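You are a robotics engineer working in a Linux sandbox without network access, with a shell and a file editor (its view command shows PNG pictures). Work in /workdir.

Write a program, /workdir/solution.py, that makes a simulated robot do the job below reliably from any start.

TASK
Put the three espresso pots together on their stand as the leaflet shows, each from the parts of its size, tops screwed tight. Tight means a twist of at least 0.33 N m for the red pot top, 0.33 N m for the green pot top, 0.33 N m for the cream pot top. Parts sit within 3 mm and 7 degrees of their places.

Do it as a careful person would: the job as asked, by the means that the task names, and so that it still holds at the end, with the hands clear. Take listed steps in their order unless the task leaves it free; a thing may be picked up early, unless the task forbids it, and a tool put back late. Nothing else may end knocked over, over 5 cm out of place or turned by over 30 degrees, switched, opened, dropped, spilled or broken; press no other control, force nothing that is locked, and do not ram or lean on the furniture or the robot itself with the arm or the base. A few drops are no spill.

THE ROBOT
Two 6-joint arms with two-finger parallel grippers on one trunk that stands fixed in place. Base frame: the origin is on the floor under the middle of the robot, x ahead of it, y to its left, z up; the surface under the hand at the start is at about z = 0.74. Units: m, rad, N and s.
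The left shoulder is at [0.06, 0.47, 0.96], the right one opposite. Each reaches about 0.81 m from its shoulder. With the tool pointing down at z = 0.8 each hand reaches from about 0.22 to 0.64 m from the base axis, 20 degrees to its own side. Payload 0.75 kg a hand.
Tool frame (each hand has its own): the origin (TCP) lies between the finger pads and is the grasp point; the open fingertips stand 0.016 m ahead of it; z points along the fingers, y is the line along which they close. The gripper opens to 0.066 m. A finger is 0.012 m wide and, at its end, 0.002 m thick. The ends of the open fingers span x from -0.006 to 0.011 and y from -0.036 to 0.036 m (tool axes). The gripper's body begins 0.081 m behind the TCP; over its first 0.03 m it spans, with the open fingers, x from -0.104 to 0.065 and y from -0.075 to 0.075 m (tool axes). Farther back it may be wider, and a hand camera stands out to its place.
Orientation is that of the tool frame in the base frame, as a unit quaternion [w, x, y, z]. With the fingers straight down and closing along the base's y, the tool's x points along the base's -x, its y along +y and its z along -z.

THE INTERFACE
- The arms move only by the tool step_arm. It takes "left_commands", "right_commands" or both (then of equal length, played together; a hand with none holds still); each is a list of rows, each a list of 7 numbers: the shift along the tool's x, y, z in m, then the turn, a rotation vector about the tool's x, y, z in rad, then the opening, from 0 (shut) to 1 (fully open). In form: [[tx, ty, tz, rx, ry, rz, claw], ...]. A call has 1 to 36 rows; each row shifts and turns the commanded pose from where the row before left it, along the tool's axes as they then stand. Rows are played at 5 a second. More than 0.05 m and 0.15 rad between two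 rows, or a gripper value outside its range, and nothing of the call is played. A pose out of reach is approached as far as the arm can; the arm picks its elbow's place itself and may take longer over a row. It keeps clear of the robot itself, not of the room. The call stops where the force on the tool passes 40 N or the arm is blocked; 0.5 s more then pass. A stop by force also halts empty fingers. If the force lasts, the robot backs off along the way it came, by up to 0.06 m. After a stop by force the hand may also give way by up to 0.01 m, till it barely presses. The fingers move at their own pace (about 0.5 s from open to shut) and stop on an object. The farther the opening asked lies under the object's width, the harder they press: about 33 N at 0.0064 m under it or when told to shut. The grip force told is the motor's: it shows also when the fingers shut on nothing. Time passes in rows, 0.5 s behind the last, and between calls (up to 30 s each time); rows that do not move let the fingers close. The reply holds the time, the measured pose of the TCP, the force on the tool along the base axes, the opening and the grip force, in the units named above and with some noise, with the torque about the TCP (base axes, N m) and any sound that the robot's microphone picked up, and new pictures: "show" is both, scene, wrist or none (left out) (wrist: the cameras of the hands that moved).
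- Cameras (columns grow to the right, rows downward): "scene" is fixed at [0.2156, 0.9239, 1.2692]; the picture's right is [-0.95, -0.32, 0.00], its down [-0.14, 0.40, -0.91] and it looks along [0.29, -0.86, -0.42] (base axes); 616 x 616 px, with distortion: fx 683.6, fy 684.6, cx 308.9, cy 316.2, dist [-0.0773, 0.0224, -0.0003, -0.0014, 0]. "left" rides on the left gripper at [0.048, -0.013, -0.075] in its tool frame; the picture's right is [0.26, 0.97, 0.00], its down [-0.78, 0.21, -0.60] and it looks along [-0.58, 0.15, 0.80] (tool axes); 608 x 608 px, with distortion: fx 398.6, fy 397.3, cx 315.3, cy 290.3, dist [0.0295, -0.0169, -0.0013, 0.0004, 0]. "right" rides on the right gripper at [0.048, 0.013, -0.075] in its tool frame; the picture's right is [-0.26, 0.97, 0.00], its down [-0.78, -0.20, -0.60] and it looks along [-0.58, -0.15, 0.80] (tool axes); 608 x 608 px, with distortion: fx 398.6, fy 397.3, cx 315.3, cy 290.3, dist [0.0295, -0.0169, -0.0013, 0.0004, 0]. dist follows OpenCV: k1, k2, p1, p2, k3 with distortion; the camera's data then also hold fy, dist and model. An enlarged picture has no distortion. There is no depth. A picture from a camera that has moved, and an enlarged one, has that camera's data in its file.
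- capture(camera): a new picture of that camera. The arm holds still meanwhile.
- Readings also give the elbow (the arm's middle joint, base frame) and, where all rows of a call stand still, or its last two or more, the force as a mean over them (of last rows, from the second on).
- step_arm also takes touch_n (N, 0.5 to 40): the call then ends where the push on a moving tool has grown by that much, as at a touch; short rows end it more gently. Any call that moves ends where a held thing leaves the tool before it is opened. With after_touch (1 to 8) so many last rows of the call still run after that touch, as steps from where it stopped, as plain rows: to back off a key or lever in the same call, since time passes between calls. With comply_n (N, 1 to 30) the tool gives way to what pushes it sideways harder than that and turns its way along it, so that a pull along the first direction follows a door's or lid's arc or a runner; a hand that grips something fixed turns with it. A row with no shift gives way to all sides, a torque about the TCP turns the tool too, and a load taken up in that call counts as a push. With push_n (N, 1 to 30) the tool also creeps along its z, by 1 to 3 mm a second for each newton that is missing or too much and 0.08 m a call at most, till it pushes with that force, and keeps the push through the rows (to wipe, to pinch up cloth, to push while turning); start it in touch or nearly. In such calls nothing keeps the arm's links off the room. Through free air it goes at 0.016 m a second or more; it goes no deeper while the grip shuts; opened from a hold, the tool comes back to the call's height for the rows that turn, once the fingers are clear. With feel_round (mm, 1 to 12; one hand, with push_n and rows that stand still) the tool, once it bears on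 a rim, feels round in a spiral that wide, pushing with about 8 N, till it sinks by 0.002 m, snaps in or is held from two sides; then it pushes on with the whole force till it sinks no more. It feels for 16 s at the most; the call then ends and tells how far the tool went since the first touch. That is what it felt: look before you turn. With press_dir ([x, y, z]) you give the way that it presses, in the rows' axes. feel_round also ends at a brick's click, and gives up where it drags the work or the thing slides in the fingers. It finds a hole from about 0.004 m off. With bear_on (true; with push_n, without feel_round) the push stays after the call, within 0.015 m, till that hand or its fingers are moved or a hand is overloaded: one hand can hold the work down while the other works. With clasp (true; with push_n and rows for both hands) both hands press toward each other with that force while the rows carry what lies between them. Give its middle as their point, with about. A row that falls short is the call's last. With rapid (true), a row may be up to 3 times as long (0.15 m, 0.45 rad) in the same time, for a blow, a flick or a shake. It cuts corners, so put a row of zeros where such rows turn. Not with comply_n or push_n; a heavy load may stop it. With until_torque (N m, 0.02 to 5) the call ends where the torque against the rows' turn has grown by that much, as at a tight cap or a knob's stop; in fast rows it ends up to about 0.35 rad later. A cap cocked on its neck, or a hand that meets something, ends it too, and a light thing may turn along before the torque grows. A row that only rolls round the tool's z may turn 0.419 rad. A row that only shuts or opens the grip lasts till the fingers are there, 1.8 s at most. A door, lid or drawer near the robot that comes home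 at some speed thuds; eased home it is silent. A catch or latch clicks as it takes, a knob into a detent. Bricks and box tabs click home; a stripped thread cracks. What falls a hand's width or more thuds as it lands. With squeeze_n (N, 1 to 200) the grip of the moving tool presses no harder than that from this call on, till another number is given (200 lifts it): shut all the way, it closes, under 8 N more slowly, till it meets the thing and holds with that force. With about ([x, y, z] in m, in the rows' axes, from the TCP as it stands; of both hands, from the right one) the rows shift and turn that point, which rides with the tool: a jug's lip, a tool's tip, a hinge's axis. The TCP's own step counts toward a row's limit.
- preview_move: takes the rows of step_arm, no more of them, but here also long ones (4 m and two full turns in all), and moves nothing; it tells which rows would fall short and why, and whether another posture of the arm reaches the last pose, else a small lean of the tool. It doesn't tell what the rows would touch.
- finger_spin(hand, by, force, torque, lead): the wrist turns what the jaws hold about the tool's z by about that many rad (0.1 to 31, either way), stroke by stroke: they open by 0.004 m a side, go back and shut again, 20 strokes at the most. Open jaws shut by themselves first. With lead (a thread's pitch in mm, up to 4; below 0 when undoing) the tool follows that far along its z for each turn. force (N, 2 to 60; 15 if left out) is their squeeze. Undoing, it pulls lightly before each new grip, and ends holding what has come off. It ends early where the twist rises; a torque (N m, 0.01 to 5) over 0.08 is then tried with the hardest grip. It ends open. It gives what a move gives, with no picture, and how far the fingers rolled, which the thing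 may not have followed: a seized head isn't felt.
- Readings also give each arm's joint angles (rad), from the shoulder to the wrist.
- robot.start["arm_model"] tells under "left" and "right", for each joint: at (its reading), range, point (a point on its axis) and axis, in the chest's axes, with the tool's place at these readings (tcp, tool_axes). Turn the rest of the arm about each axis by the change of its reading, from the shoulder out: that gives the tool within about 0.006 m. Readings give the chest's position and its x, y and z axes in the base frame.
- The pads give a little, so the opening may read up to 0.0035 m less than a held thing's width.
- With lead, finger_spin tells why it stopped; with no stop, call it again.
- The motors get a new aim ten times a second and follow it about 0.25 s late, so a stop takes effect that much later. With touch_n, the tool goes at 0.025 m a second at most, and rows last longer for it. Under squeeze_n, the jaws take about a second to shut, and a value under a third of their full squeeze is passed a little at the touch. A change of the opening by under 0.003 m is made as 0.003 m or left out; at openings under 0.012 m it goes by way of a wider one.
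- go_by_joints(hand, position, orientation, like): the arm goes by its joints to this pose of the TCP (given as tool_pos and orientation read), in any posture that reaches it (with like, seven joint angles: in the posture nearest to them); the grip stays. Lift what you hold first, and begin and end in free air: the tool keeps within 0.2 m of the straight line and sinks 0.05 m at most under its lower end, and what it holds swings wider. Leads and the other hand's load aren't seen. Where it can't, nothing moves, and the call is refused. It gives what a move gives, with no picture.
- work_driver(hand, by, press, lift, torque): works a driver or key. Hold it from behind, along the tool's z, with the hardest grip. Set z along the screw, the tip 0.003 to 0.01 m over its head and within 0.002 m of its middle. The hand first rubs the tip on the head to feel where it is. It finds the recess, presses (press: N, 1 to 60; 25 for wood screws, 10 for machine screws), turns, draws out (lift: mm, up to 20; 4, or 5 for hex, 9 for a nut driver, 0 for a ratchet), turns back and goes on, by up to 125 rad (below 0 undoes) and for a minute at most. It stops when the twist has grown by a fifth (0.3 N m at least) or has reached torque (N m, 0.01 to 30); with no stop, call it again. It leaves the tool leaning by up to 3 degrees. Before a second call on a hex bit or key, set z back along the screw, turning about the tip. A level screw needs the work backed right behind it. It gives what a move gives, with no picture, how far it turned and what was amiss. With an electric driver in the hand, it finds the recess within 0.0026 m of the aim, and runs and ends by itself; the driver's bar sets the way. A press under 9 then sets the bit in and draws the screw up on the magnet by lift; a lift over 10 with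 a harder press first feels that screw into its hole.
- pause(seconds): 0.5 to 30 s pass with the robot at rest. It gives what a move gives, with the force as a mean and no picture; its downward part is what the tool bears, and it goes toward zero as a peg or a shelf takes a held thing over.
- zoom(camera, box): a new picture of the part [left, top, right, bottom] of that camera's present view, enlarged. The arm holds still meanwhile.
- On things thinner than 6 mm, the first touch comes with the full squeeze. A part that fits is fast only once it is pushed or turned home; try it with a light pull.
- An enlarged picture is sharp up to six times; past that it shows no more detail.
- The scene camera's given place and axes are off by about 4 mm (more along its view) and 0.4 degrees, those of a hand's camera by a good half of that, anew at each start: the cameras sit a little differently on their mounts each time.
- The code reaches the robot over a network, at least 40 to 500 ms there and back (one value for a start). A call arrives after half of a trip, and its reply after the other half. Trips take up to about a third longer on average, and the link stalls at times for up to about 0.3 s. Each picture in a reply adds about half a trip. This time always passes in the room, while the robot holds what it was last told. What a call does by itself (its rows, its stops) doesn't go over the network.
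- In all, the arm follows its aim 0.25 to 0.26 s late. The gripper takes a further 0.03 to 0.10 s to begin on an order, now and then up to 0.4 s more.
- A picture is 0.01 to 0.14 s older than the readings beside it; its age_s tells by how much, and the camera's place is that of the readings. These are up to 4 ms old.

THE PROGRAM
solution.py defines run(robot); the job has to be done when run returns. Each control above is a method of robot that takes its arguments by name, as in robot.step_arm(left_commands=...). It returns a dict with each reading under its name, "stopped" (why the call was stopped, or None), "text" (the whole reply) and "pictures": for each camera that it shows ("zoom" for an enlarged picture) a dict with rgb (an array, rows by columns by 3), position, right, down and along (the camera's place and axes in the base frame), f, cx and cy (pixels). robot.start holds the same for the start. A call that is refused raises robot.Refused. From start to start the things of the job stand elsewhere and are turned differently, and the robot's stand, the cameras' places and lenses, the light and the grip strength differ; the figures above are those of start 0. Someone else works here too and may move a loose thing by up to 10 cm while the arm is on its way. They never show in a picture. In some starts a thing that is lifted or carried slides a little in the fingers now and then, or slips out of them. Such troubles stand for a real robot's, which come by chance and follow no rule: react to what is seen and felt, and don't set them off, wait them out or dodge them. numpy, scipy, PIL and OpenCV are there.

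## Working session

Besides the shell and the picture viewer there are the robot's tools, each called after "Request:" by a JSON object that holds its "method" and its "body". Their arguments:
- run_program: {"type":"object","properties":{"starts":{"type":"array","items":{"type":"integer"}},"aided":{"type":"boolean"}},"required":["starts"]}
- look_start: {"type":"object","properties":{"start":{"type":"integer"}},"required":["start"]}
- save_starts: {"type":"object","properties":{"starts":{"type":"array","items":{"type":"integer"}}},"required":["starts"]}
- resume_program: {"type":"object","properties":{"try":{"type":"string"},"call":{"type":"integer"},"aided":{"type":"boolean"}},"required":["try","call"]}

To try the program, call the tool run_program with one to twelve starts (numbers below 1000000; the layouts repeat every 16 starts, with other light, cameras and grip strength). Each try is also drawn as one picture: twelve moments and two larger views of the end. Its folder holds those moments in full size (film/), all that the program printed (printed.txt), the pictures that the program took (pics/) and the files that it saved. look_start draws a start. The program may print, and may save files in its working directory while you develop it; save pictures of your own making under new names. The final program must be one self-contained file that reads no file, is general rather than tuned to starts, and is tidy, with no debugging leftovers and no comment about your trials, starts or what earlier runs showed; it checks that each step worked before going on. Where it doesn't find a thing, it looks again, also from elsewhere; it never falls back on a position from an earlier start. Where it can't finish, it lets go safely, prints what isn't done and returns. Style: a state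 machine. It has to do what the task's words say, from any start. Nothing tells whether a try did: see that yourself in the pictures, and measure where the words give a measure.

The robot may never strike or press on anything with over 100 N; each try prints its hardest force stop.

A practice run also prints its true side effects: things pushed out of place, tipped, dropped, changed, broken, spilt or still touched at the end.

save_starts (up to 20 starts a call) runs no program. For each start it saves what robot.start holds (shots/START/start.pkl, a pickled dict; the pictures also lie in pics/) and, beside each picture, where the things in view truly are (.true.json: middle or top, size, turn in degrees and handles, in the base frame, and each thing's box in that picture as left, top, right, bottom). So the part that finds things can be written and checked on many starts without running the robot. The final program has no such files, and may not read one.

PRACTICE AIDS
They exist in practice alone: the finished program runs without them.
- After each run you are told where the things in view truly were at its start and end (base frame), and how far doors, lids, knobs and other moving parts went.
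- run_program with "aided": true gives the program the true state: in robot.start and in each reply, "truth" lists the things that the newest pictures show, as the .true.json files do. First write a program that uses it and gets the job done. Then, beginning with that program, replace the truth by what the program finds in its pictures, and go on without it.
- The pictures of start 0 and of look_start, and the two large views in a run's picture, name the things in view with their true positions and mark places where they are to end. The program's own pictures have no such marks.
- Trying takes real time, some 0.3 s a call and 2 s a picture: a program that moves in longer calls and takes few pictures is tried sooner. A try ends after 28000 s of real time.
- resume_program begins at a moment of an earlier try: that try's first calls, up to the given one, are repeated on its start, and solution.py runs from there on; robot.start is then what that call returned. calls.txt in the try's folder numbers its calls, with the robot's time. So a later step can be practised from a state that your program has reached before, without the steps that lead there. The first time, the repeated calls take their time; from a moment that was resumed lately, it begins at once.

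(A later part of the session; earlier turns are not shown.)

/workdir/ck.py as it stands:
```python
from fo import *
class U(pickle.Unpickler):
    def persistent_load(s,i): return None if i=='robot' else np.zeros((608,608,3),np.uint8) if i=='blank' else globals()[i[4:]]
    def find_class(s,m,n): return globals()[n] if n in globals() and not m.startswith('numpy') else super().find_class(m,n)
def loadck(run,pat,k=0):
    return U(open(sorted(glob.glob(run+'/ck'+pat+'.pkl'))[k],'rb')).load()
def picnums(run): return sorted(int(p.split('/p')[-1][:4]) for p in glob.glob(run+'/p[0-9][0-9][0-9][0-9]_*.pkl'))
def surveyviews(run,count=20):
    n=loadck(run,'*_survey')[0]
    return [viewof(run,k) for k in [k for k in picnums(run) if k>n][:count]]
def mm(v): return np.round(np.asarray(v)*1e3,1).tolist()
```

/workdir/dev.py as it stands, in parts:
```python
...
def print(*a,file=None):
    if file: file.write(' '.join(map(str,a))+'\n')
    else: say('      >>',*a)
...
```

```bash
cd /workdir; grep -n "large gasket" runs/056_start100/dev.txt | cut -c1-230 | head -80; cat dev.py | head -120
```

```text
141:328 == approach large gasket right cost 0.32 final True pitch 0.40 at [414.9, -273.1, 754.3]
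142:      examined 330 large gasket n120 sup 0.75 [-0.7, 0.4, 0.7] tilt 0.2
143:330 == approach large gasket right cost 0.33 final True pitch 0.40 at [414.2, -272.8, 755.0]
144:      examined 332 large gasket n110 sup 0.72 [-0.5, 0.2, -0.3] tilt 0.1
149:      held_fit 343 large gasket n94 sup 0.69 [-0.2, -0.5, 3.7] tilt 9.5
152:      held_fit 346 large gasket n94 sup 0.71 [-0.1, -0.1, -0.1] tilt 0.1
155:      examined 357 large gasket n100 sup 0.40 [-0.9, -1.9, -2.1] tilt 0.6
156:      placed_fit 357 large gasket n96 sup 0.40 [-0.9, -2.0, -1.7] tilt 0.5
160:      examined 359 large gasket n90 sup 0.30 [-5.2, -9.3, 10.4] tilt 8.4
161:      placed_fit 359 large gasket n79 sup 0.35 [-0.6, -2.8, -0.3] tilt 1.7
163:      >> The large gasket is not seen in its place.
168:366 == approach large gasket right cost 2.13 final False pitch 0.25 at [473.6, -28.8, 824.2]
169:      examined 369 large gasket n91 sup 0.39 [-2.2, -3.4, 5.0] tilt 8.3
171:      flat_fit 371 large gasket n120 sup 0.21 [2.2, 2.4, 2.6] tilt 8.3
174:      >> In state take: the fingers did not close on the large gasket as they should
177:384 == approach large gasket right cost 2.19 final False pitch 0.25 at [471.4, -32.1, 829.2]
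178:      examined 386 large gasket n100 sup 0.66 [2.3, 7.6, 2.4] tilt 28.9
187:      examined 398 large gasket n72 sup 0.69 [-3.9, -1.7, 9.9] tilt 19.4
188:      placed_fit 398 large gasket n72 sup 0.69 [-3.9, -1.7, 9.9] tilt 19.4
193:      examined 400 large gasket n74 sup 0.61 [-4.1, -2.2, 10.4] tilt 19.5
194:      placed_fit 400 large gasket n74 sup 0.61 [-4.1, -2.2, 10.4] tilt 19.5
197:      >> The large gasket does not sit well.
199:400 == approach large gasket right cost 2.29 final False pitch 0.05 at [476.4, -29.0, 831.3]
200:      examined 402 large gasket n111 sup 0.74 [-0.1, 0.7, -0.5] tilt 22.4
201:402 == approach large gasket right cost 2.31 final False pitch 0.00 at [476.3, -28.3, 830.8]
202:      examined 404 large gasket n105 sup 0.66 [0.3, -0.4, -0.0] tilt 22.8
206:      >> In state carry: the large gasket has slipped out
222:      missing ['large gasket'] bare 55
225:      missing ['large gasket'] bare 55
344:      >> Not done: the large gasket is not in its place.


import json as _json, pickle as _pickle, time as _time, traceback as _tb
np.set_printoptions(precision=4, suppress=True, linewidth=200)
SZ={'small':0,'medium':1,'large':2,'red':0,'green':1,'cream':2}
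class Rec:
    """dev wrapper: logs calls and saves pictures under the call number"""
    def __init__(s, robot, n=0):
        s.robot=robot; s.n=n; s.start=robot.start; s.Refused=robot.Refused; s.log=open('log.jsonl','w'); s.truth={}
        s.note(robot.start)
    def note(s,r):
        for t in r.get('truth',[]) or []:
            w=t['name'].split()
            s.truth[(w[-1],SZ.get(w[0]))]=dict(t,n=s.n)
    def __getattr__(s,name):
        def call(**kw):
            s.n+=1
            r=getattr(s.robot,name)(**kw); s.note(r)
            d={k:v for k,v in r.items() if k not in('pictures','text','chest axes','chest position')}
            d.update(n=s.n,call=name,kw={k:(len(v) if 'commands' in k else v) for k,v in kw.items()})
            extra=[l for l in r.get('text','').split('\n') if l and not l.startswith(('left','right','chest','time'))]
            if name not in('capture','zoom') and extra: d['text']=extra
            s.log.write(_json.dumps(d,default=str)+'\n'); s.log.flush()
            return r
        return call
def dump(name,obj): _pickle.dump(obj,open(name+'.pkl','wb'))
def savepic(robot,pic,name,**extra):
    d=dict(pic,**extra); d['rgb']=cv2.imencode('.png',pic['rgb'][...,::-1],[cv2.IMWRITE_PNG_COMPRESSION,1])[1].tobytes()
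    dump('p%04d_%s'%(robot.n,name),d)
def mm(v): return np.round(np.asarray(v)*1e3,1).tolist()
def say(*a):
    with open('dev.txt','a') as f: print(*a,file=f)
def print(*a,file=None):
    if file: file.write(' '.join(map(str,a))+'\n')
    else: say('      >>',*a)
_send=Arm.send
def _logged(self,aims,**o):
    q0=self.q.copy()
    try: return _send(self,aims,**o)
    finally:
        with open('lag.jsonl','a') as f: f.write(_json.dumps([self.robot.n,self.side,len(aims),q0.tolist(),self.q.tolist(),self.aim.tolist(),0,self.rising.tolist(),self.opening])+'\n')
Arm.send=_logged
_view_of=Hand.view_of
def _saved(self,p):
    v=_view_of(self,p); v.n=self.robot.n
    if p is not self.lens: savepic(self.robot,p,self.side,side=self.side,q=self.q,opening=self.opening,pose=v.pose,tool=self.pose())
    return v
Hand.view_of=_saved
class _P(_pickle.Pickler):
    def persistent_id(s,o):
        if isinstance(o,Rec): return 'robot'
        if isinstance(o,type) and globals().get(o.__name__) is o: return 'cls:'+o.__name__ if o.__module__==Job.__module__ or o in(Transfer,Strokes) else None
        if isinstance(o,np.ndarray) and o.shape==(608,608,3): return 'blank'
def checkpoint(robot,state,name=''):
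    _P(open('ck%04d%s.pkl'%(robot.n,name),'wb')).dump((robot.n,robot.truth,state))
def restore(robot,path):
    class U(_pickle.Unpickler):
        def persistent_load(s,i): return robot if i=='robot' else np.zeros((608,608,3),np.uint8) if i=='blank' else globals()[i[4:]]
    robot.n,robot.truth,state=U(open('/workdir/runs/'+path,'rb')).load(); return state
def scenezoom(robot,at,r,name='scene'):
    p=robot.scene; v=View(p,camera_pose(p)); half=int(np.clip(r*v.scale(np.array(at)),51,300)); c,w=np.clip(v.project(np.array(at)),half,v.size-half).astype(int).tolist()
    Z_=robot.zoom(camera='scene',box=[c-half,w-half,c+half,w+half])['pictures']['zoom']
    cv2.imwrite('z%04d_%s.png'%(robot.n,name),Z_['rgb'][...,::-1])
_inch=Arm.inch
def _inch2(self,step,point,scale):
    a=apply(self.pose(),point); q=self.aim.copy(); _inch(self,step,point,scale)
    with open('inch.txt','a') as f: print(self.robot.n,'want',mm(step[:3]),'got',mm(apply(self.pose(),point)-a),'dq',mm(self.aim-q),self.reply[self.side+'_force'],file=f)
Arm.inch=_inch2
_settle=Arm.settle
def _settle2(self,pose,point=(0,0,0),**k):
    n=self.robot.n; ok=_settle(self,pose,point,**k)
    if k.get('tries')==12: say('      settled',n,self.robot.n,ok,mm(-self.miss(pose,point)[:3]))
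    elif not ok and k.get('tries')!=2: say('      unsettled',n,self.robot.n,mm(self.miss(pose,point)))
    return ok
Arm.settle=_settle2
_sink=Arm.sink
def _sink2(self,pose,point,**k):
    n=self.robot.n; left=_sink(self,pose,point,**k); say('      sink',n,self.robot.n,mm(-self.miss(pose,point)[:3]),'q',np.round(self.q,2)); return left
Arm.sink=_sink2
def _fitlog(name):
    f0=globals()[name]
    def f(part,view,*a):
        before=part.pose.copy(); fit=f0(part,view,*a); nm=getattr(part,'name','ring')
        if nm=='ring' and not isinstance(part.shape,Ring): return fit
        say('     ',name,getattr(view,'n',0),nm,'n%d sup %.2f'%(fit.count,fit.support),mm(between(before,fit.pose)[:3]),'tilt %.1f'%(tilt_of(fit.pose)/DEG))
        with open('fits.pkl','ab') as o: _pickle.dump((getattr(view,'n',0),name,nm,before,fit.pose,fit.support,[(x.local) for x in fit.outlines]),o)
        return fit
    globals()[name]=f
for _n in('flat_fit','examined','held_fit','seat_fit','placed_fit'): _fitlog(_n)
def _true_offset(robot,job,part):
    T=robot.truth; k=(type(part).__name__.lower(),part.size)
    if k not in T: return ''
    t=T[k]; seat=job.room.seat_of(part)
    if part.RESTS_ON:
        u=T.get((part.RESTS_ON.__name__.lower(),part.size))
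        if u is None: return ''
        ref=np.array(u['centre'])+[0,0,seat.shape.height/2+part.level]
    else:
        u=T['stand',None]; ref=apply(shift(*u['centre'][:2],TABLE)@turn(Z,u['yaw']*DEG),Stand.SEATS[part.size])
    return 'TRUE %s tilt %s yaw %s (%d)'%(mm(np.array(t['centre'])-[0,0,part.shape.height/2]-ref),t.get('tilt'),t.get('yaw'),t['n']-robot.n)
def pick(robot,names):
    if isinstance(names,str): return names
    def gap(nm):
        run,ck=nm.split('/'); n=int(ck[2:6]); d=[l for l in map(_json.loads,open('/workdir/runs/%s/log.jsonl'%run)) if l['n']<=n and 'left_tool_pos' in l][-1]
        return sum(length(np.subtract(d[k],robot.start[k])) for k in('left_tool_pos','right_tool_pos'))
    nm=min(names,key=gap); say('resume',nm,gap(nm)); return nm
RESUME=None; STOP_AT=None; HOOK=None; FZ=[]
_follow=Arm.follow
def _follow2(self,*a,**k):
    _follow(self,*a,**k)
    if k.get('push'): Job.fz='%d/%d/%d'%(k['push'],self.reply[self.side+'_force'][2],self.force)
Arm.follow=_follow2; Job.fz=0
def run(robot):
    robot=Rec(robot); robot.scene=robot.start['pictures'].get('scene')
    job=restore(robot,pick(robot,RESUME)) if RESUME else Job(robot)
    if HOOK and HOOK(job): return
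    last=None
    while job.state:
        state,t0=job.state,_time.process_time()
        if state!='stroke' or last!='stroke': checkpoint(robot,job,'_'+state)
```

```bash
cd /workdir; cat fo.py q1.py; tail -5 runs/056_start100/calls.txt; ls runs/056_start100 | head -5; cat runs/056_start100/printed.txt | tail
```

```text
"""fo.py RUN n n n ... : pictures with the logged fits drawn in"""
from dv import *
def fits(run):
    out=[]
    with open(run+'/fits.pkl','rb') as f:
        while True:
            try: out.append(pickle.load(f))
            except EOFError: return out
def viewof(run,n):
    p=loadpic(glob.glob(run+'/p%04d_*.pkl'%n)[0]); v=View(p,p['pose']); v.cover([apply(p['tool'],h) for h in Fingers(p['opening']).hulls()]); v.tool=p['tool']; v.q=p['q']; v.side=p['side']; v.opening=p['opening']; return v
def runof(a): return glob.glob('runs/%s*'%a)[0] if not os.path.isdir('runs/'+a) else 'runs/'+a
def overlay(run,n,F):
    v=viewof(run,n); im=v.rgb.copy()
    for (m,kind,nm,before,pose,sup,loc) in F:
        if m==n and len(loc[0]):
            for u in v.project(apply(pose,loc[0])): cv2.circle(im,(int(u[0]*16),int(u[1]*16)),22,(255,0,255) if kind=='seat_fit' else (0,90,255),-1,cv2.LINE_AA,4)
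    return im
if __name__=='__main__':
    ims=[];lab=[]
    for a in sys.argv[1:]:
        if '_' in a: run=runof(a); F=fits(run); continue
        a=str(min(int(p.split('/p')[-1][:4]) for p in glob.glob(run+'/p[0-9][0-9][0-9][0-9]_*.pkl') if int(p.split('/p')[-1][:4])>=int(a)))
        ims.append(overlay(run,int(a),F)); lab.append(run[5:]+' '+a)
    n=len(ims); c=2 if n<=2 else 3 if n<=6 else 4 if n<=12 else 5
    sheet(ims,c,min(608,1500//c),labels=lab)
"""q1.py RUN name k : crops round the true place in the survey views"""
from pl import *
run=runof(sys.argv[1]); L=truths(run); ims=[];lab=[]
for name in sys.argv[4:]:
  V=[]
  for n in picnums(run):
    if int(sys.argv[2])<=n<=int(sys.argv[3]):
        c=L[n][0][name][0]; v=viewof(run,n); u=v.project(c)
        if v.shows(u[None])[0]: V.append((unit(v.eye-c)[2]*v.scale(c),n,v,u,c))
  for _,n,v,u,c in sorted(V,key=lambda x:-x[0])[:4]:
    h=int(.07*v.scale(c)); ims.append(cv2.getRectSubPix(v.rgb,(2*h,2*h),tuple(map(float,u)))); lab.append('%d %s'%(n,name))
sheet(ims,4,370,labels=lab)
977 1526.7 s step_arm
978 1528.1 s step_arm
979 1529.8 s step_arm
980 1529.8 s zoom
981 1533.5 s step_arm
calls.txt
ck0000_calibrate.pkl
ck0036_survey.pkl
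ck0077_approach.pkl
ck0077_choose.pkl
```

```bash
cd /workdir; sed -n 140,232p runs/056_start100/dev.txt | cut -c1-200; python3 fo.py 056_start100 343 346 357 359 361 369 371 386 398 400 402 404
```

```text
      offset [0.0, 0.0, 0.0] choose True True TRUE [0.0, 0.0, 0.2] tilt 0 yaw -93.0 (0)
328 == approach large gasket right cost 0.32 final True pitch 0.40 at [414.9, -273.1, 754.3]
      examined 330 large gasket n120 sup 0.75 [-0.7, 0.4, 0.7] tilt 0.2
330 == approach large gasket right cost 0.33 final True pitch 0.40 at [414.2, -272.8, 755.0]
      examined 332 large gasket n110 sup 0.72 [-0.5, 0.2, -0.3] tilt 0.1
332   take
      unsettled 334 339 [-0.7, -1.2, -0.8, 23.1, 5.6, -8.4]
      open 3.9 of 4.5
341   carry
      held_fit 343 large gasket n94 sup 0.69 [-0.2, -0.5, 3.7] tilt 9.5
      seat_fit 344 large basket n120 sup 0.65 [-0.2, 0.3, 0.4] tilt 0.0
344   lower
      held_fit 346 large gasket n94 sup 0.71 [-0.1, -0.1, -0.1] tilt 0.1
      settled 346 353 True [0.2, -0.3, -3.3]
355   verify
      examined 357 large gasket n100 sup 0.40 [-0.9, -1.9, -2.1] tilt 0.6
      placed_fit 357 large gasket n96 sup 0.40 [-0.9, -2.0, -1.7] tilt 0.5
      seat_fit 357 large basket n120 sup 0.27 [-0.8, -1.5, 0.2] tilt 0.0
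      offset [-0.9, -2.0, -1.7] verify False True TRUE [3.0, -1.0, 2.2] tilt 7 yaw -128.0 (0)
357   verify
      examined 359 large gasket n90 sup 0.30 [-5.2, -9.3, 10.4] tilt 8.4
      placed_fit 359 large gasket n79 sup 0.35 [-0.6, -2.8, -0.3] tilt 1.7
      seat_fit 359 large basket n91 sup 0.25 [-2.5, -4.1, -0.1] tilt 0.0
      >> The large gasket is not seen in its place.
      !! locate None open 12.9
      offset [0.0, 0.0, 0.0] locate False True TRUE [1.0, 11.0, -0.8] tilt 22 yaw -125.0 (0)
359   locate
      cpu 12 s
366 == approach large gasket right cost 2.13 final False pitch 0.25 at [473.6, -28.8, 824.2]
      examined 369 large gasket n91 sup 0.39 [-2.2, -3.4, 5.0] tilt 8.3
369   align
      flat_fit 371 large gasket n120 sup 0.21 [2.2, 2.4, 2.6] tilt 8.3
371   take
      unsettled 374 379 [-1.4, -0.8, 0.4, 7.2, 1.7, 8.9]
      >> In state take: the fingers did not close on the large gasket as they should
      !! recover None open 0.9
380   recover
384 == approach large gasket right cost 2.19 final False pitch 0.25 at [471.4, -32.1, 829.2]
      examined 386 large gasket n100 sup 0.66 [2.3, 7.6, 2.4] tilt 28.9
386   take
      >> In state take: the right arm was stopped: stopped in row 4 (right hand): the held thing left the tool; the commanded pose is now the measured one
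      !! recover stopped in row 4 (right hand): the held thing left the tool; the commanded pose is now the measured one open 0.0
      open 0.0 of 4.5
393   recover
      !! locate None open 0.0
396   locate
396   verify
      examined 398 large gasket n72 sup 0.69 [-3.9, -1.7, 9.9] tilt 19.4
      placed_fit 398 large gasket n72 sup 0.69 [-3.9, -1.7, 9.9] tilt 19.4
      seat_fit 398 large basket n71 sup 0.18 [2.2, 0.3, 0.0] tilt 0.0
      seat_fit 398 large basket n36 sup 0.21 [0.9, -0.2, -0.0] tilt 0.0
      offset [-3.9, -1.7, 9.9] verify False True TRUE [-11.0, -2.0, -0.8] tilt 22 yaw -104.0 (0)
398   verify
      examined 400 large gasket n74 sup 0.61 [-4.1, -2.2, 10.4] tilt 19.5
      placed_fit 400 large gasket n74 sup 0.61 [-4.1, -2.2, 10.4] tilt 19.5
      seat_fit 400 large basket n70 sup 0.29 [3.0, 4.0, -0.0] tilt 0.0
      seat_fit 400 large basket n34 sup 0.34 [-3.2, 0.9, 0.0] tilt 0.0
      >> The large gasket does not sit well.
      offset [-4.1, -2.2, 10.4] choose False True TRUE [-11.0, -2.0, -0.8] tilt 22 yaw -104.0 (0)
400 == approach large gasket right cost 2.29 final False pitch 0.05 at [476.4, -29.0, 831.3]
      examined 402 large gasket n111 sup 0.74 [-0.1, 0.7, -0.5] tilt 22.4
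402 == approach large gasket right cost 2.31 final False pitch 0.00 at [476.3, -28.3, 830.8]
      examined 404 large gasket n105 sup 0.66 [0.3, -0.4, -0.0] tilt 22.8
404   take
      open 6.0 of 4.5
412   carry
      >> In state carry: the large gasket has slipped out
      !! recover None open 0.0
413   recover
      !! locate None open 0.0
416   locate
423   verify
      placed_fit 425 large basket n127 sup 0.65 [-14.3, -0.7, 10.6] tilt 16.9
      offset [-14.3, -0.7, 10.6] unhook False True TRUE [-5.0, 1.0, 10.0] tilt 17 yaw 49.0 (0)
425   unhook
434   verify
      examined 436 large basket n60 sup 0.74 [0.4, -1.6, -1.9] tilt 0.2
      placed_fit 436 large basket n120 sup 0.49 [-0.2, -1.0, -1.2] tilt 0.1
      seat_fit 436 large boiler n156 sup 0.34 [-1.5, -0.9, -0.0] tilt 0.0
      offset [0.0, 0.0, 0.0] choose True True TRUE [0.0, 1.0, 0.0] tilt 0 yaw 52.0 (0)
436   survey
      cpu 28 s
      missing ['large gasket'] bare 55
518   survey
      cpu 30 s
      missing ['large gasket'] bare 55
600 == approach small disc right cost 0.02 final True pitch 0.00 at [334.2, -449.7, 753.7]
      examined 603 small disc n60 sup 0.85 [-0.0, 0.4, 0.5] tilt 0.2
603   take
      open 44.1 of 45.0
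610   carry
      held_fit 612 small disc n48 sup 0.69 [-1.2, -0.8, 1.9] tilt 0.8
      seat_fit 613 small basket n51 sup 0.65 [-0.6, -0.3, -0.5] tilt 0.0
```

View /workdir/v/a.png

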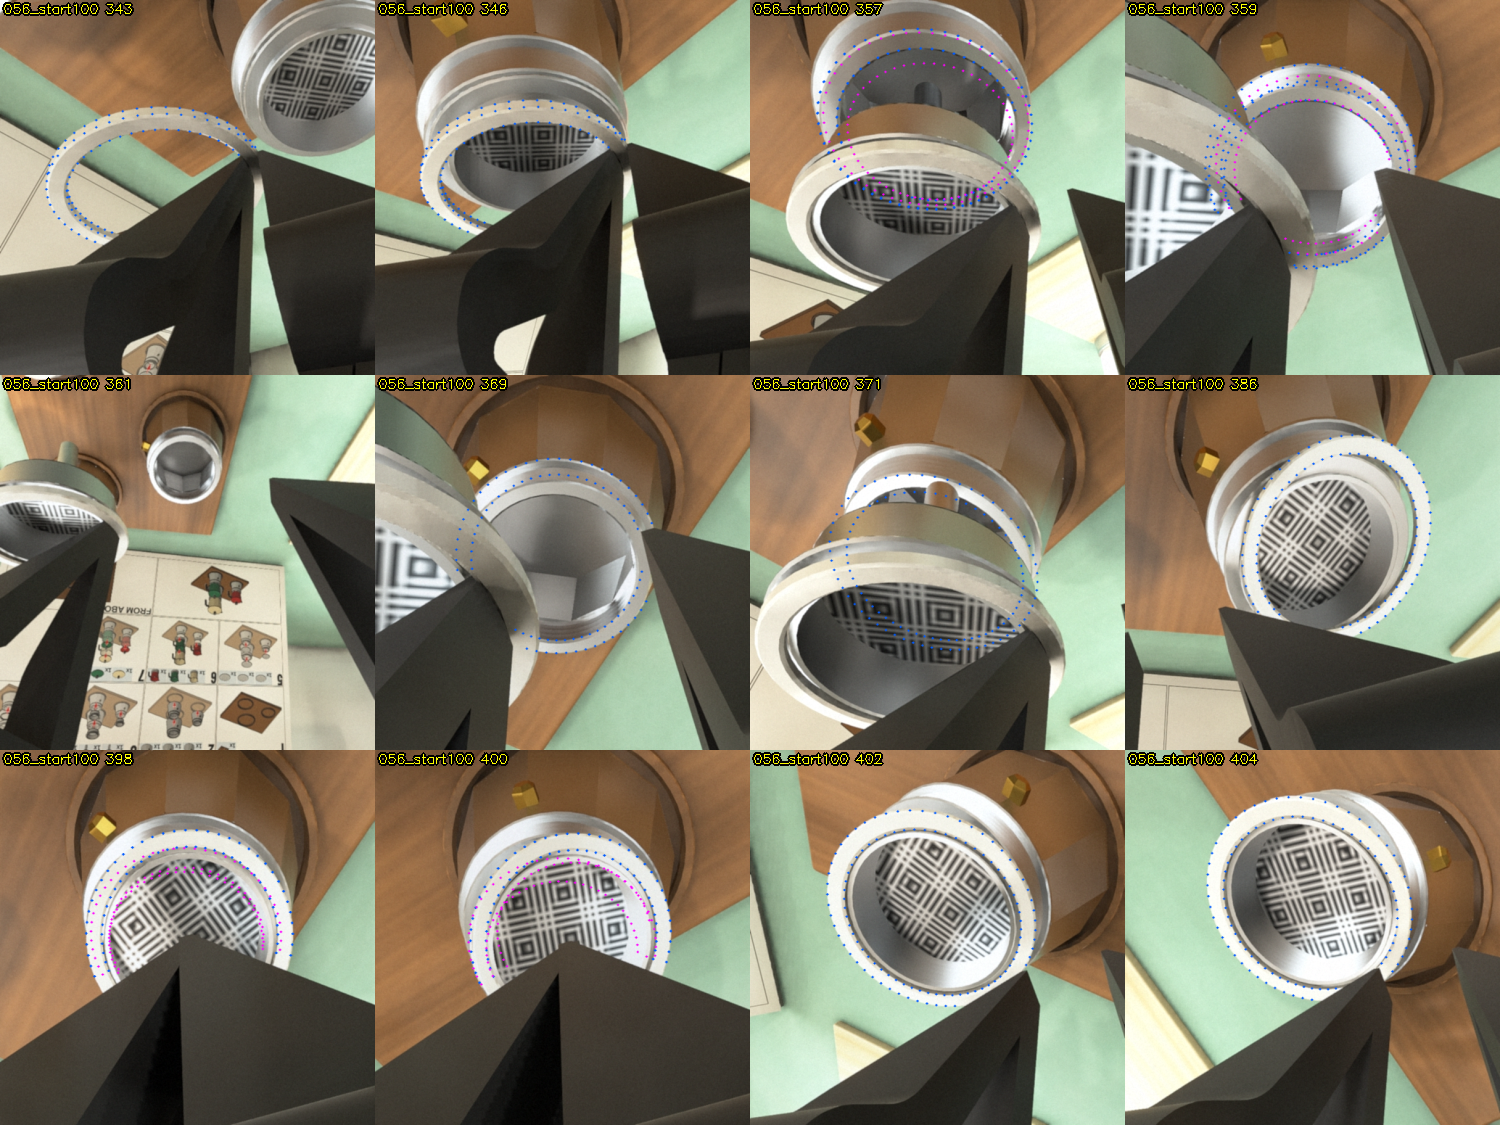

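```bash
cd /workdir; cat src/20_arm.py | sed -n 60,259p; awk '$1>=346 && $1<=356' runs/056_start100/inch.txt
```

```text
        q = self.q if q is None else q
        return self.base @ self.frames(q + self.offsets + self.flex * self.levers(q))[5]

    def solve(self, pose):
        """Joint angles of an ideal arm for a tool pose; NaN where it is out of reach."""
        wrist = pose[..., :3, 3] - HAND * pose[..., :3, 2] - self.shoulder
        waist = np.arctan2(wrist[..., 1], wrist[..., 0])
        out, up = np.hypot(wrist[..., 0], wrist[..., 1]), wrist[..., 2]
        cosine = (out ** 2 + up ** 2 - UPPER_ARM ** 2 - FOREARM ** 2) / (2 * UPPER_ARM * FOREARM)
        bend = np.arccos(np.where(np.abs(cosine) < 1, cosine, np.nan))
        upper = np.arctan2(out, up) - np.arctan2(FOREARM * np.sin(bend), UPPER_ARM + FOREARM * np.cos(bend))
        m = turn(Y, -upper - bend) @ turn(Z, -waist) @ pose
        return np.stack([waist, upper - ELBOW_BEND, bend + ELBOW_BEND,
                         np.arctan2(m[..., 1, 2], m[..., 0, 2]), np.arccos(np.clip(m[..., 2, 2], -1, 1)),
                         np.arctan2(m[..., 2, 1], -m[..., 2, 0])], -1)

    def joints(self, pose):
        """The readings at which the tool truly has this pose."""
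        q = self.solve(inverse(self.base) @ pose) - self.offsets
        return q - self.flex * self.levers(q)

    def margin(self, q):
        """How far joint vectors stay within the usable range; negative if they do not."""
        return np.nan_to_num(np.minimum(q - JOINT_RANGE[0], JOINT_RANGE[1] - q).min(-1), nan=-1.0)

    def read(self, reply):
        """Takes in the readings of a reply; the finely given TCP refines the coarse joint angles."""
        q = np.array(reply[self.side + "_joint angles"])[REAL_JOINTS] * self.signs
        slope = self.jacobian(q)[:3]
        miss = reply[self.side + "_tool_pos"] - self.frames(q)[5][:3, 3]
        self.q = q + slope.T @ np.linalg.solve(slope @ slope.T + 0.03 * np.eye(3), miss)
        self.opening, self.force = reply[self.side + "_opening"], length(reply[self.side + "_force"])
        self.twist = reply[self.side + "_wrist_torque"][Z]
        self.reply = reply
        return reply

    def lag(self, q, rising):
        """How far the command has to lead the joints while each of them rises or falls."""
        lag = np.where(rising, LAG[1], LAG[0])
        lag[1] += SHOULDER_LAG_PER_LEVER[int(rising[1])] * self.levers(q)[1]
        return lag

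    def at_ease(self):
        """The command that keeps the arm where it is without a push."""
        return self.q + (self.lag(self.q, np.ones(6, bool)) + self.lag(self.q, np.zeros(6, bool))) / 2

    def rows(self, aims, claw):
        """Rows for step_arm that take the commanded pose through these joint vectors."""
        rows = []
        poses = self.frames(np.vstack([self.aim, aims]))[5]
        for last, pose in zip(poses, poses[1:]):
            step = between(last, pose)
            count = int(max(length(step[:3]) / 0.049, length(step[3:]) / 0.148)) + 1
            for k in range(count):
                axes = nudged(last, step * k / count)[:3, :3]
                rows.append([*(step[:3] @ axes / count), *(step[3:] @ axes / count), claw])
        self.aim = np.array(aims[-1])
        return np.array(rows).tolist()

    def send(self, aims, **options):
        rows = self.rows(aims, self.claw)
        for first in range(0, len(rows), 36):
            command = {self.side + "_commands": rows[first:first + 36]}
            reply = self.read(self.robot.step_arm(**command, **options))
            self.lately = aims[max(length(aims - self.q).argmin() - 3, 0)]
            if reply["stopped"]:
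                self.aim, self.trim, self.rising[1] = self.q.copy(), np.zeros(6), True
                raise Trouble(f"the {self.side} arm was stopped: {reply['stopped']}")
        return reply

    def synchronise(self):
        """Makes the commanded pose known again by sending the arm to where it already is."""
        self.aim = self.at_ease()
        pose = self.frames(self.aim)[5]
        x, y, z, w = Rotation.from_matrix(pose[:3, :3]).as_quat()
        self.read(self.robot.go_by_joints(hand=self.side, position=pose[:3, 3].tolist(), orientation=[w, x, y, z],
                                          like=self.reply[self.side + "_joint angles"]))

    def paced(self, path, speed):
        """One joint vector a row along the path, with a gentle start and end."""
        poses = self.frames(path)[5]
        turned = length(np.diff(poses[:, :3, :3], axis=0).reshape(-1, 9)) / np.sqrt(2)
        cost = np.max([length(np.diff(poses[:, :3, 3], axis=0)) / 0.04, turned / 0.125,
                       np.abs(np.diff(path, axis=0)).max(1) / 0.2], axis=0) / speed
        cost = np.r_[0, np.cumsum(cost + 1e-9)]
        count = int(np.ceil(cost[-1] + 1.4))
        steps = np.minimum(np.minimum(np.arange(count), np.arange(count)[::-1]) + 1.0, 2.5)
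        moments = np.cumsum(steps) / steps.sum() * cost[-1]
        return np.stack([np.interp(moments, cost, column) for column in path.T], 1)

    def order(self, q, point=(0, 0, 0), push=0):
        """The command that holds the arm at q while a point of the tool pushes down with so many newtons."""
        return q + self.lag(q, self.rising) + self.trim - push * self.jacobian(q, point)[Z] / STIFFNESS

    def follow(self, path, speed=1.0, rest=0, point=(0, 0, 0), push=0):
        """Moves along a path of joint vectors. After a rest in free air, the lag that is left trims the next move."""
        if self.margin(path[1:]).min() < -0.04:
            raise Trouble(f"a pose is out of the {self.side} arm's reach")
        points = self.paced(path, speed)
        aims = []
        for step, q in zip(np.diff(np.vstack([path[0], points]), axis=0), points):
            self.rising = np.where(np.abs(step) > 3e-4, step > 0, self.rising)
            self.trim = self.trim * np.exp(-np.abs(step).max() / 0.2)
            aims.append(self.order(q, point, push))
        self.send(aims + aims[-1:] * rest)
        if rest and not push:
            self.learn_trim()

    def press(self, q, point, pushes, opening):
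        """Stays at q, sets the fingers, and pushes down with each force in turn."""
        self.open_to(opening)
        self.send([self.order(q, point, push) for push in pushes])

    def learn_trim(self):
        self.trim = np.clip(self.aim - self.q - self.lag(self.q, self.rising), -0.025, 0.025)

    def straight(self, *poses):
        """Joint path along straight lines from the present pose through the poses."""
        corners = [self.pose(), *poses]
        return self.joints(np.array([corners[0]] + [
            nudged(a, between(a, b) * share) for a, b in zip(corners, corners[1:]) for share in np.linspace(0.1, 1, 10)]))

    def glide(self, *poses, **options):
        self.follow(self.straight(*poses), **options)

    def withdraw(self, step, speed=0.4):
        """Shifts the tool by a step, or as much of it as the arm can."""
        path = self.straight(shift(*step) @ self.pose())
        able = np.cumprod(self.margin(path[1:]) > -0.04).sum()
        if able:
            self.follow(path[:able + 1], speed)

    def miss(self, pose, point):
        """The step that takes a point of the tool to where this pose has it."""
        return between(self.pose() @ shift(*point), pose @ shift(*point))

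    def inch(self, step, point, scale):
        """A small step of a point of the tool, by the joints that are the least likely to stick or jump."""
        slope, wanted = self.jacobian(self.q, point) / scale[:, None], step / scale
        best, least = np.zeros(6), np.inf
        for chosen in map(np.array, itertools.product((False, True), repeat=6)):
            if chosen.any():
                change = np.zeros(6)
                change[chosen] = np.linalg.lstsq(slope[:, chosen], wanted, rcond=None)[0]
                doubt = np.where((change > 0) == self.rising, STEP_DOUBT, REVERSAL_DOUBT) + 0.1 * np.abs(change)
                cost = np.sum((wanted - slope @ change) ** 2) + 0.5 * np.sum((doubt * length(slope.T))[chosen] ** 2)
                if cost < least:
                    best, least = change, cost
        rising = np.where(best != 0, best > 0, self.rising)
        aim = self.aim + best + self.lag(self.q, rising) - self.lag(self.q, self.rising)
        self.rising = rising
        self.send([aim])

    def held_up(self):
        """Whether the command lies so far under the tool that something must be in its way."""
        return (self.frames(self.q + self.lag(self.q, self.rising))[5] - self.frames(self.aim)[5])[Z, 3] > 11 * MM

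    def settle(self, pose, point=(0, 0, 0), across=0.4 * MM, along=0.7 * MM, tries=8, lifting=True):
        """Inches through free air until a point of the tool is where this pose has it; less strictly with each try."""
        scale = np.array([across, across, along, 0.025, 0.025, 0.05])
        for count in range(tries + 1):
            miss = self.miss(pose, point)
            miss[Z] = miss[Z] if lifting else min(miss[Z], 1 * MM)
            close = abs(miss[Z]) < along and max(length(miss[:2]) / across, *np.abs(miss / scale)[3:]) < 1 + 0.06 * count
            if count and self.held_up():
                self.send([self.at_ease()])
                return close
            if close or count == tries:
                self.learn_trim()
                return close
            self.inch(miss, point, scale)

    def sink(self, pose, point, stride=3 * MM):
        """Lowers a point of the tool straight toward its place, and ends its push. False if it is held up on the way."""
        scale = np.array([0.4 * MM, 0.4 * MM, 1 * MM, 0.03, 0.03, 0.06])
        owed = 0.0
        while True:
            miss = self.miss(pose, point)
            if miss[Z] > -0.5 * MM or owed > (6.5 if miss[Z] < -2 * MM else 2.5) * MM:
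                break
            step = min(stride, 1 * MM - miss[Z])
            self.inch(np.r_[miss[:2], -step, miss[3:]], point, scale)
            owed = max(0.0, 0.9 * owed + step - (self.miss(pose, point)[Z] - miss[Z]))
        if owed > 1.5 * MM:
            self.send([self.at_ease()])
        return self.miss(pose, point)[Z] > -4.2 * MM

    def open_to(self, opening):
        """Sets the opening that the fingers take with the next move."""
        self.claw = float(np.clip(opening / FULL_OPENING, 0, 1))

    def grip(self, opening, rest=0, **options):
        self.open_to(opening)
        return self.send([self.aim] * (1 + rest), **options)


def camera_pose(picture):
    pose = shift(*picture["position"])
    pose[:3, :3] = Rotation.from_matrix(np.array([picture[k] for k in ("right", "down", "along")]).T).as_matrix()
    return pose
347 want [-1.3, -0.0, -2.6] got [-0.8, 0.0, -2.4] dq [0.0, 4.8, 0.0, 5.6, 0.0, 17.4] [3.6, 1.9, 4.2]
348 want [-0.5, -0.1, -0.2] got [-1.6, -0.1, -1.0] dq [0.0, 0.0, 0.0, 2.0, 0.0, 14.1] [1.8, 0.3, 2.8]
349 want [1.1, 0.0, 0.7] got [0.2, -0.9, -1.3] dq [0.0, 0.0, 0.0, -7.0, 0.0, -35.8] [-5.7, -7.4, 1.8]
350 want [0.9, 0.9, 1.0] got [-0.1, 0.8, -0.6] dq [0.0, 0.0, 0.0, 0.0, 0.0, -43.9] [-10.9, -10.4, 1.9]
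351 want [1.0, 0.2, 1.0] got [0.6, -0.3, -0.4] dq [0.0, 0.0, 0.0, 0.0, -9.0, 40.6] [-7.8, -7.8, 2.4]
352 want [0.4, 0.5, 1.0] got [0.6, 1.7, 0.6] dq [0.0, 0.0, 0.0, 0.0, 0.0, -23.7] [-7.5, -6.7, 1.5]
353 want [-0.2, -1.2, 1.0] got [-0.1, -1.6, -0.9] dq [0.0, 0.0, 0.0, -3.2, 0.0, 39.9] [0.2, -0.7, 2.5]
```

```bash
cd /workdir; cat pl.py | head -40; python3 - <<'E'
import json
last=None
for l in open('runs/056_start100/log.jsonl'):
    d=json.loads(l)
    for t in d.get('truth',[]) or []:
        if t['name']=='large gasket' and d['n']>340:
            k=(t['centre'],t.get('tilt'))
            if k!=last: print(d['n'],k)
            last=k
E
```

```text
"""placement statistics"""
from ck import *
import json,re
NAME={'Gasket':'gasket','Disc':'filter disc','Basket':'coffee basket','Boiler':'pot boiler'}
def truths(run):
    T={};out={}
    for l in open(run+'/log.jsonl'):
        d=json.loads(l)
        for t in d.get('truth') or []:
            if 'centre' in t: T[t['name']]=(np.array(t['centre']),t.get('tilt',0) or 0,d['n'],t.get('yaw'))
        out[d['n']]=(dict(T),d)
    return out
def events(run):
    L=truths(run); cks=sorted(glob.glob(run+'/ck*.pkl'),key=os.path.getmtime)
    for i,c in enumerate(cks):
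        if c.endswith('_verify.pkl') and cks[i-1].endswith('_lower.pkl'):
            try: n0,_,j0=U(open(cks[i-1],'rb')).load(); n,_,j=U(open(c,'rb')).load()
            except Exception as e: print(e); continue
            yield L,n0,j0,n,j
if __name__=='__main__':
  rows=[]
  for run in sorted(sum((glob.glob('runs/%s*'%a) for a in sys.argv[1:]),[])):
    for L,n0,j0,n,j in events(run):
        p=j.part; k=type(p).__name__
        if k not in('Gasket','Disc','Basket'): continue
        nm='%s %s'%(SIZES[p.size],NAME[k]); sn='%s %s'%(SIZES[p.size],NAME[p.RESTS_ON.__name__])
        T,d=L[n-2]; T2=L[n+2][0]
        if nm not in T or sn not in T: continue
        seat=j.room.seat_of(p); ref=T[sn][0]+[0,0,seat.shape.height/2+p.level+p.shape.height/2]
        pitch=np.arccos(-j.way.grasp[2,2]); tool=j.hand.pose()
        ay=tool[:3,Y]*[1,1,0]; ay=unit(ay); ax=np.cross([0,0,1],ay); 
        if ax@tool[:3,X]>0: ax=-ax
        ax0=unit(j.hand.frames(j.hand.q)[0][:3,X])
        e=(T[nm][0]-ref)*1e3; e2=(T2[nm][0]-ref)*1e3
        lp=j.hand.load_pose; tip=apply(inverse(lp),Fingers(j0.hand.opening).points())[:,Z].min()*1e3
        dg=(lp@j.way.grasp); off=(lp-inverse(j.way.grasp))[:3,3]*1e3; rot=between(inverse(j.way.grasp),lp)[3:]/DEG
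        rows.append((k,run[5:],n,p.size,p.setbacks,j.hand.side,pitch,e@ax,e@ay,e[2],T[nm][1],e2@ax,e2@ay,e2[2],T2[nm][1],tip,off,rot,j0.hand.opening*1e3-p.width*1e3))
  pickle.dump(rows,open('pl.pkl','wb'))
341 ([0.407, -0.277, 0.772], 9)
342 ([0.523, -0.053, 0.855], 9)
344 ([0.523, -0.053, 0.854], 9)
345 ([0.475, -0.026, 0.829], 0)
347 ([0.474, -0.027, 0.827], 1)
348 ([0.473, -0.026, 0.826], 1)
349 ([0.473, -0.027, 0.824], 1)
351 ([0.474, -0.027, 0.824], 0)
352 ([0.474, -0.025, 0.824], 0)
353 ([0.474, -0.027, 0.823], 1)
354 ([0.475, -0.026, 0.823], 1)
355 ([0.48, -0.029, 0.851], 7)
356 ([0.481, -0.029, 0.857], 7)
358 ([0.461, -0.1, 0.981], 22)
360 ([0.456, -0.088, 0.935], 17)
362 ([0.397, -0.135, 0.958], 34)
364 ([0.29, -0.529, 1.014], 25)
365 ([0.289, -0.53, 1.014], 25)
367 ([0.288, -0.53, 1.014], 25)
368 ([0.421, -0.09, 0.986], 24)
370 ([0.444, -0.035, 0.885], 9)
372 ([0.467, -0.036, 0.845], 21)
373 ([0.469, -0.036, 0.844], 19)
374 ([0.472, -0.03, 0.84], 26)
375 ([0.466, -0.024, 0.832], 29)
376 ([0.466, -0.023, 0.832], 29)
392 ([0.466, -0.025, 0.832], 26)
393 ([0.469, -0.028, 0.832], 22)
411 ([0.47, -0.029, 0.831], 21)
412 ([0.468, -0.03, 0.849], 20)
413 ([0.478, -0.028, 0.83], 17)
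431 ([0.474, -0.027, 0.821], 0)
```

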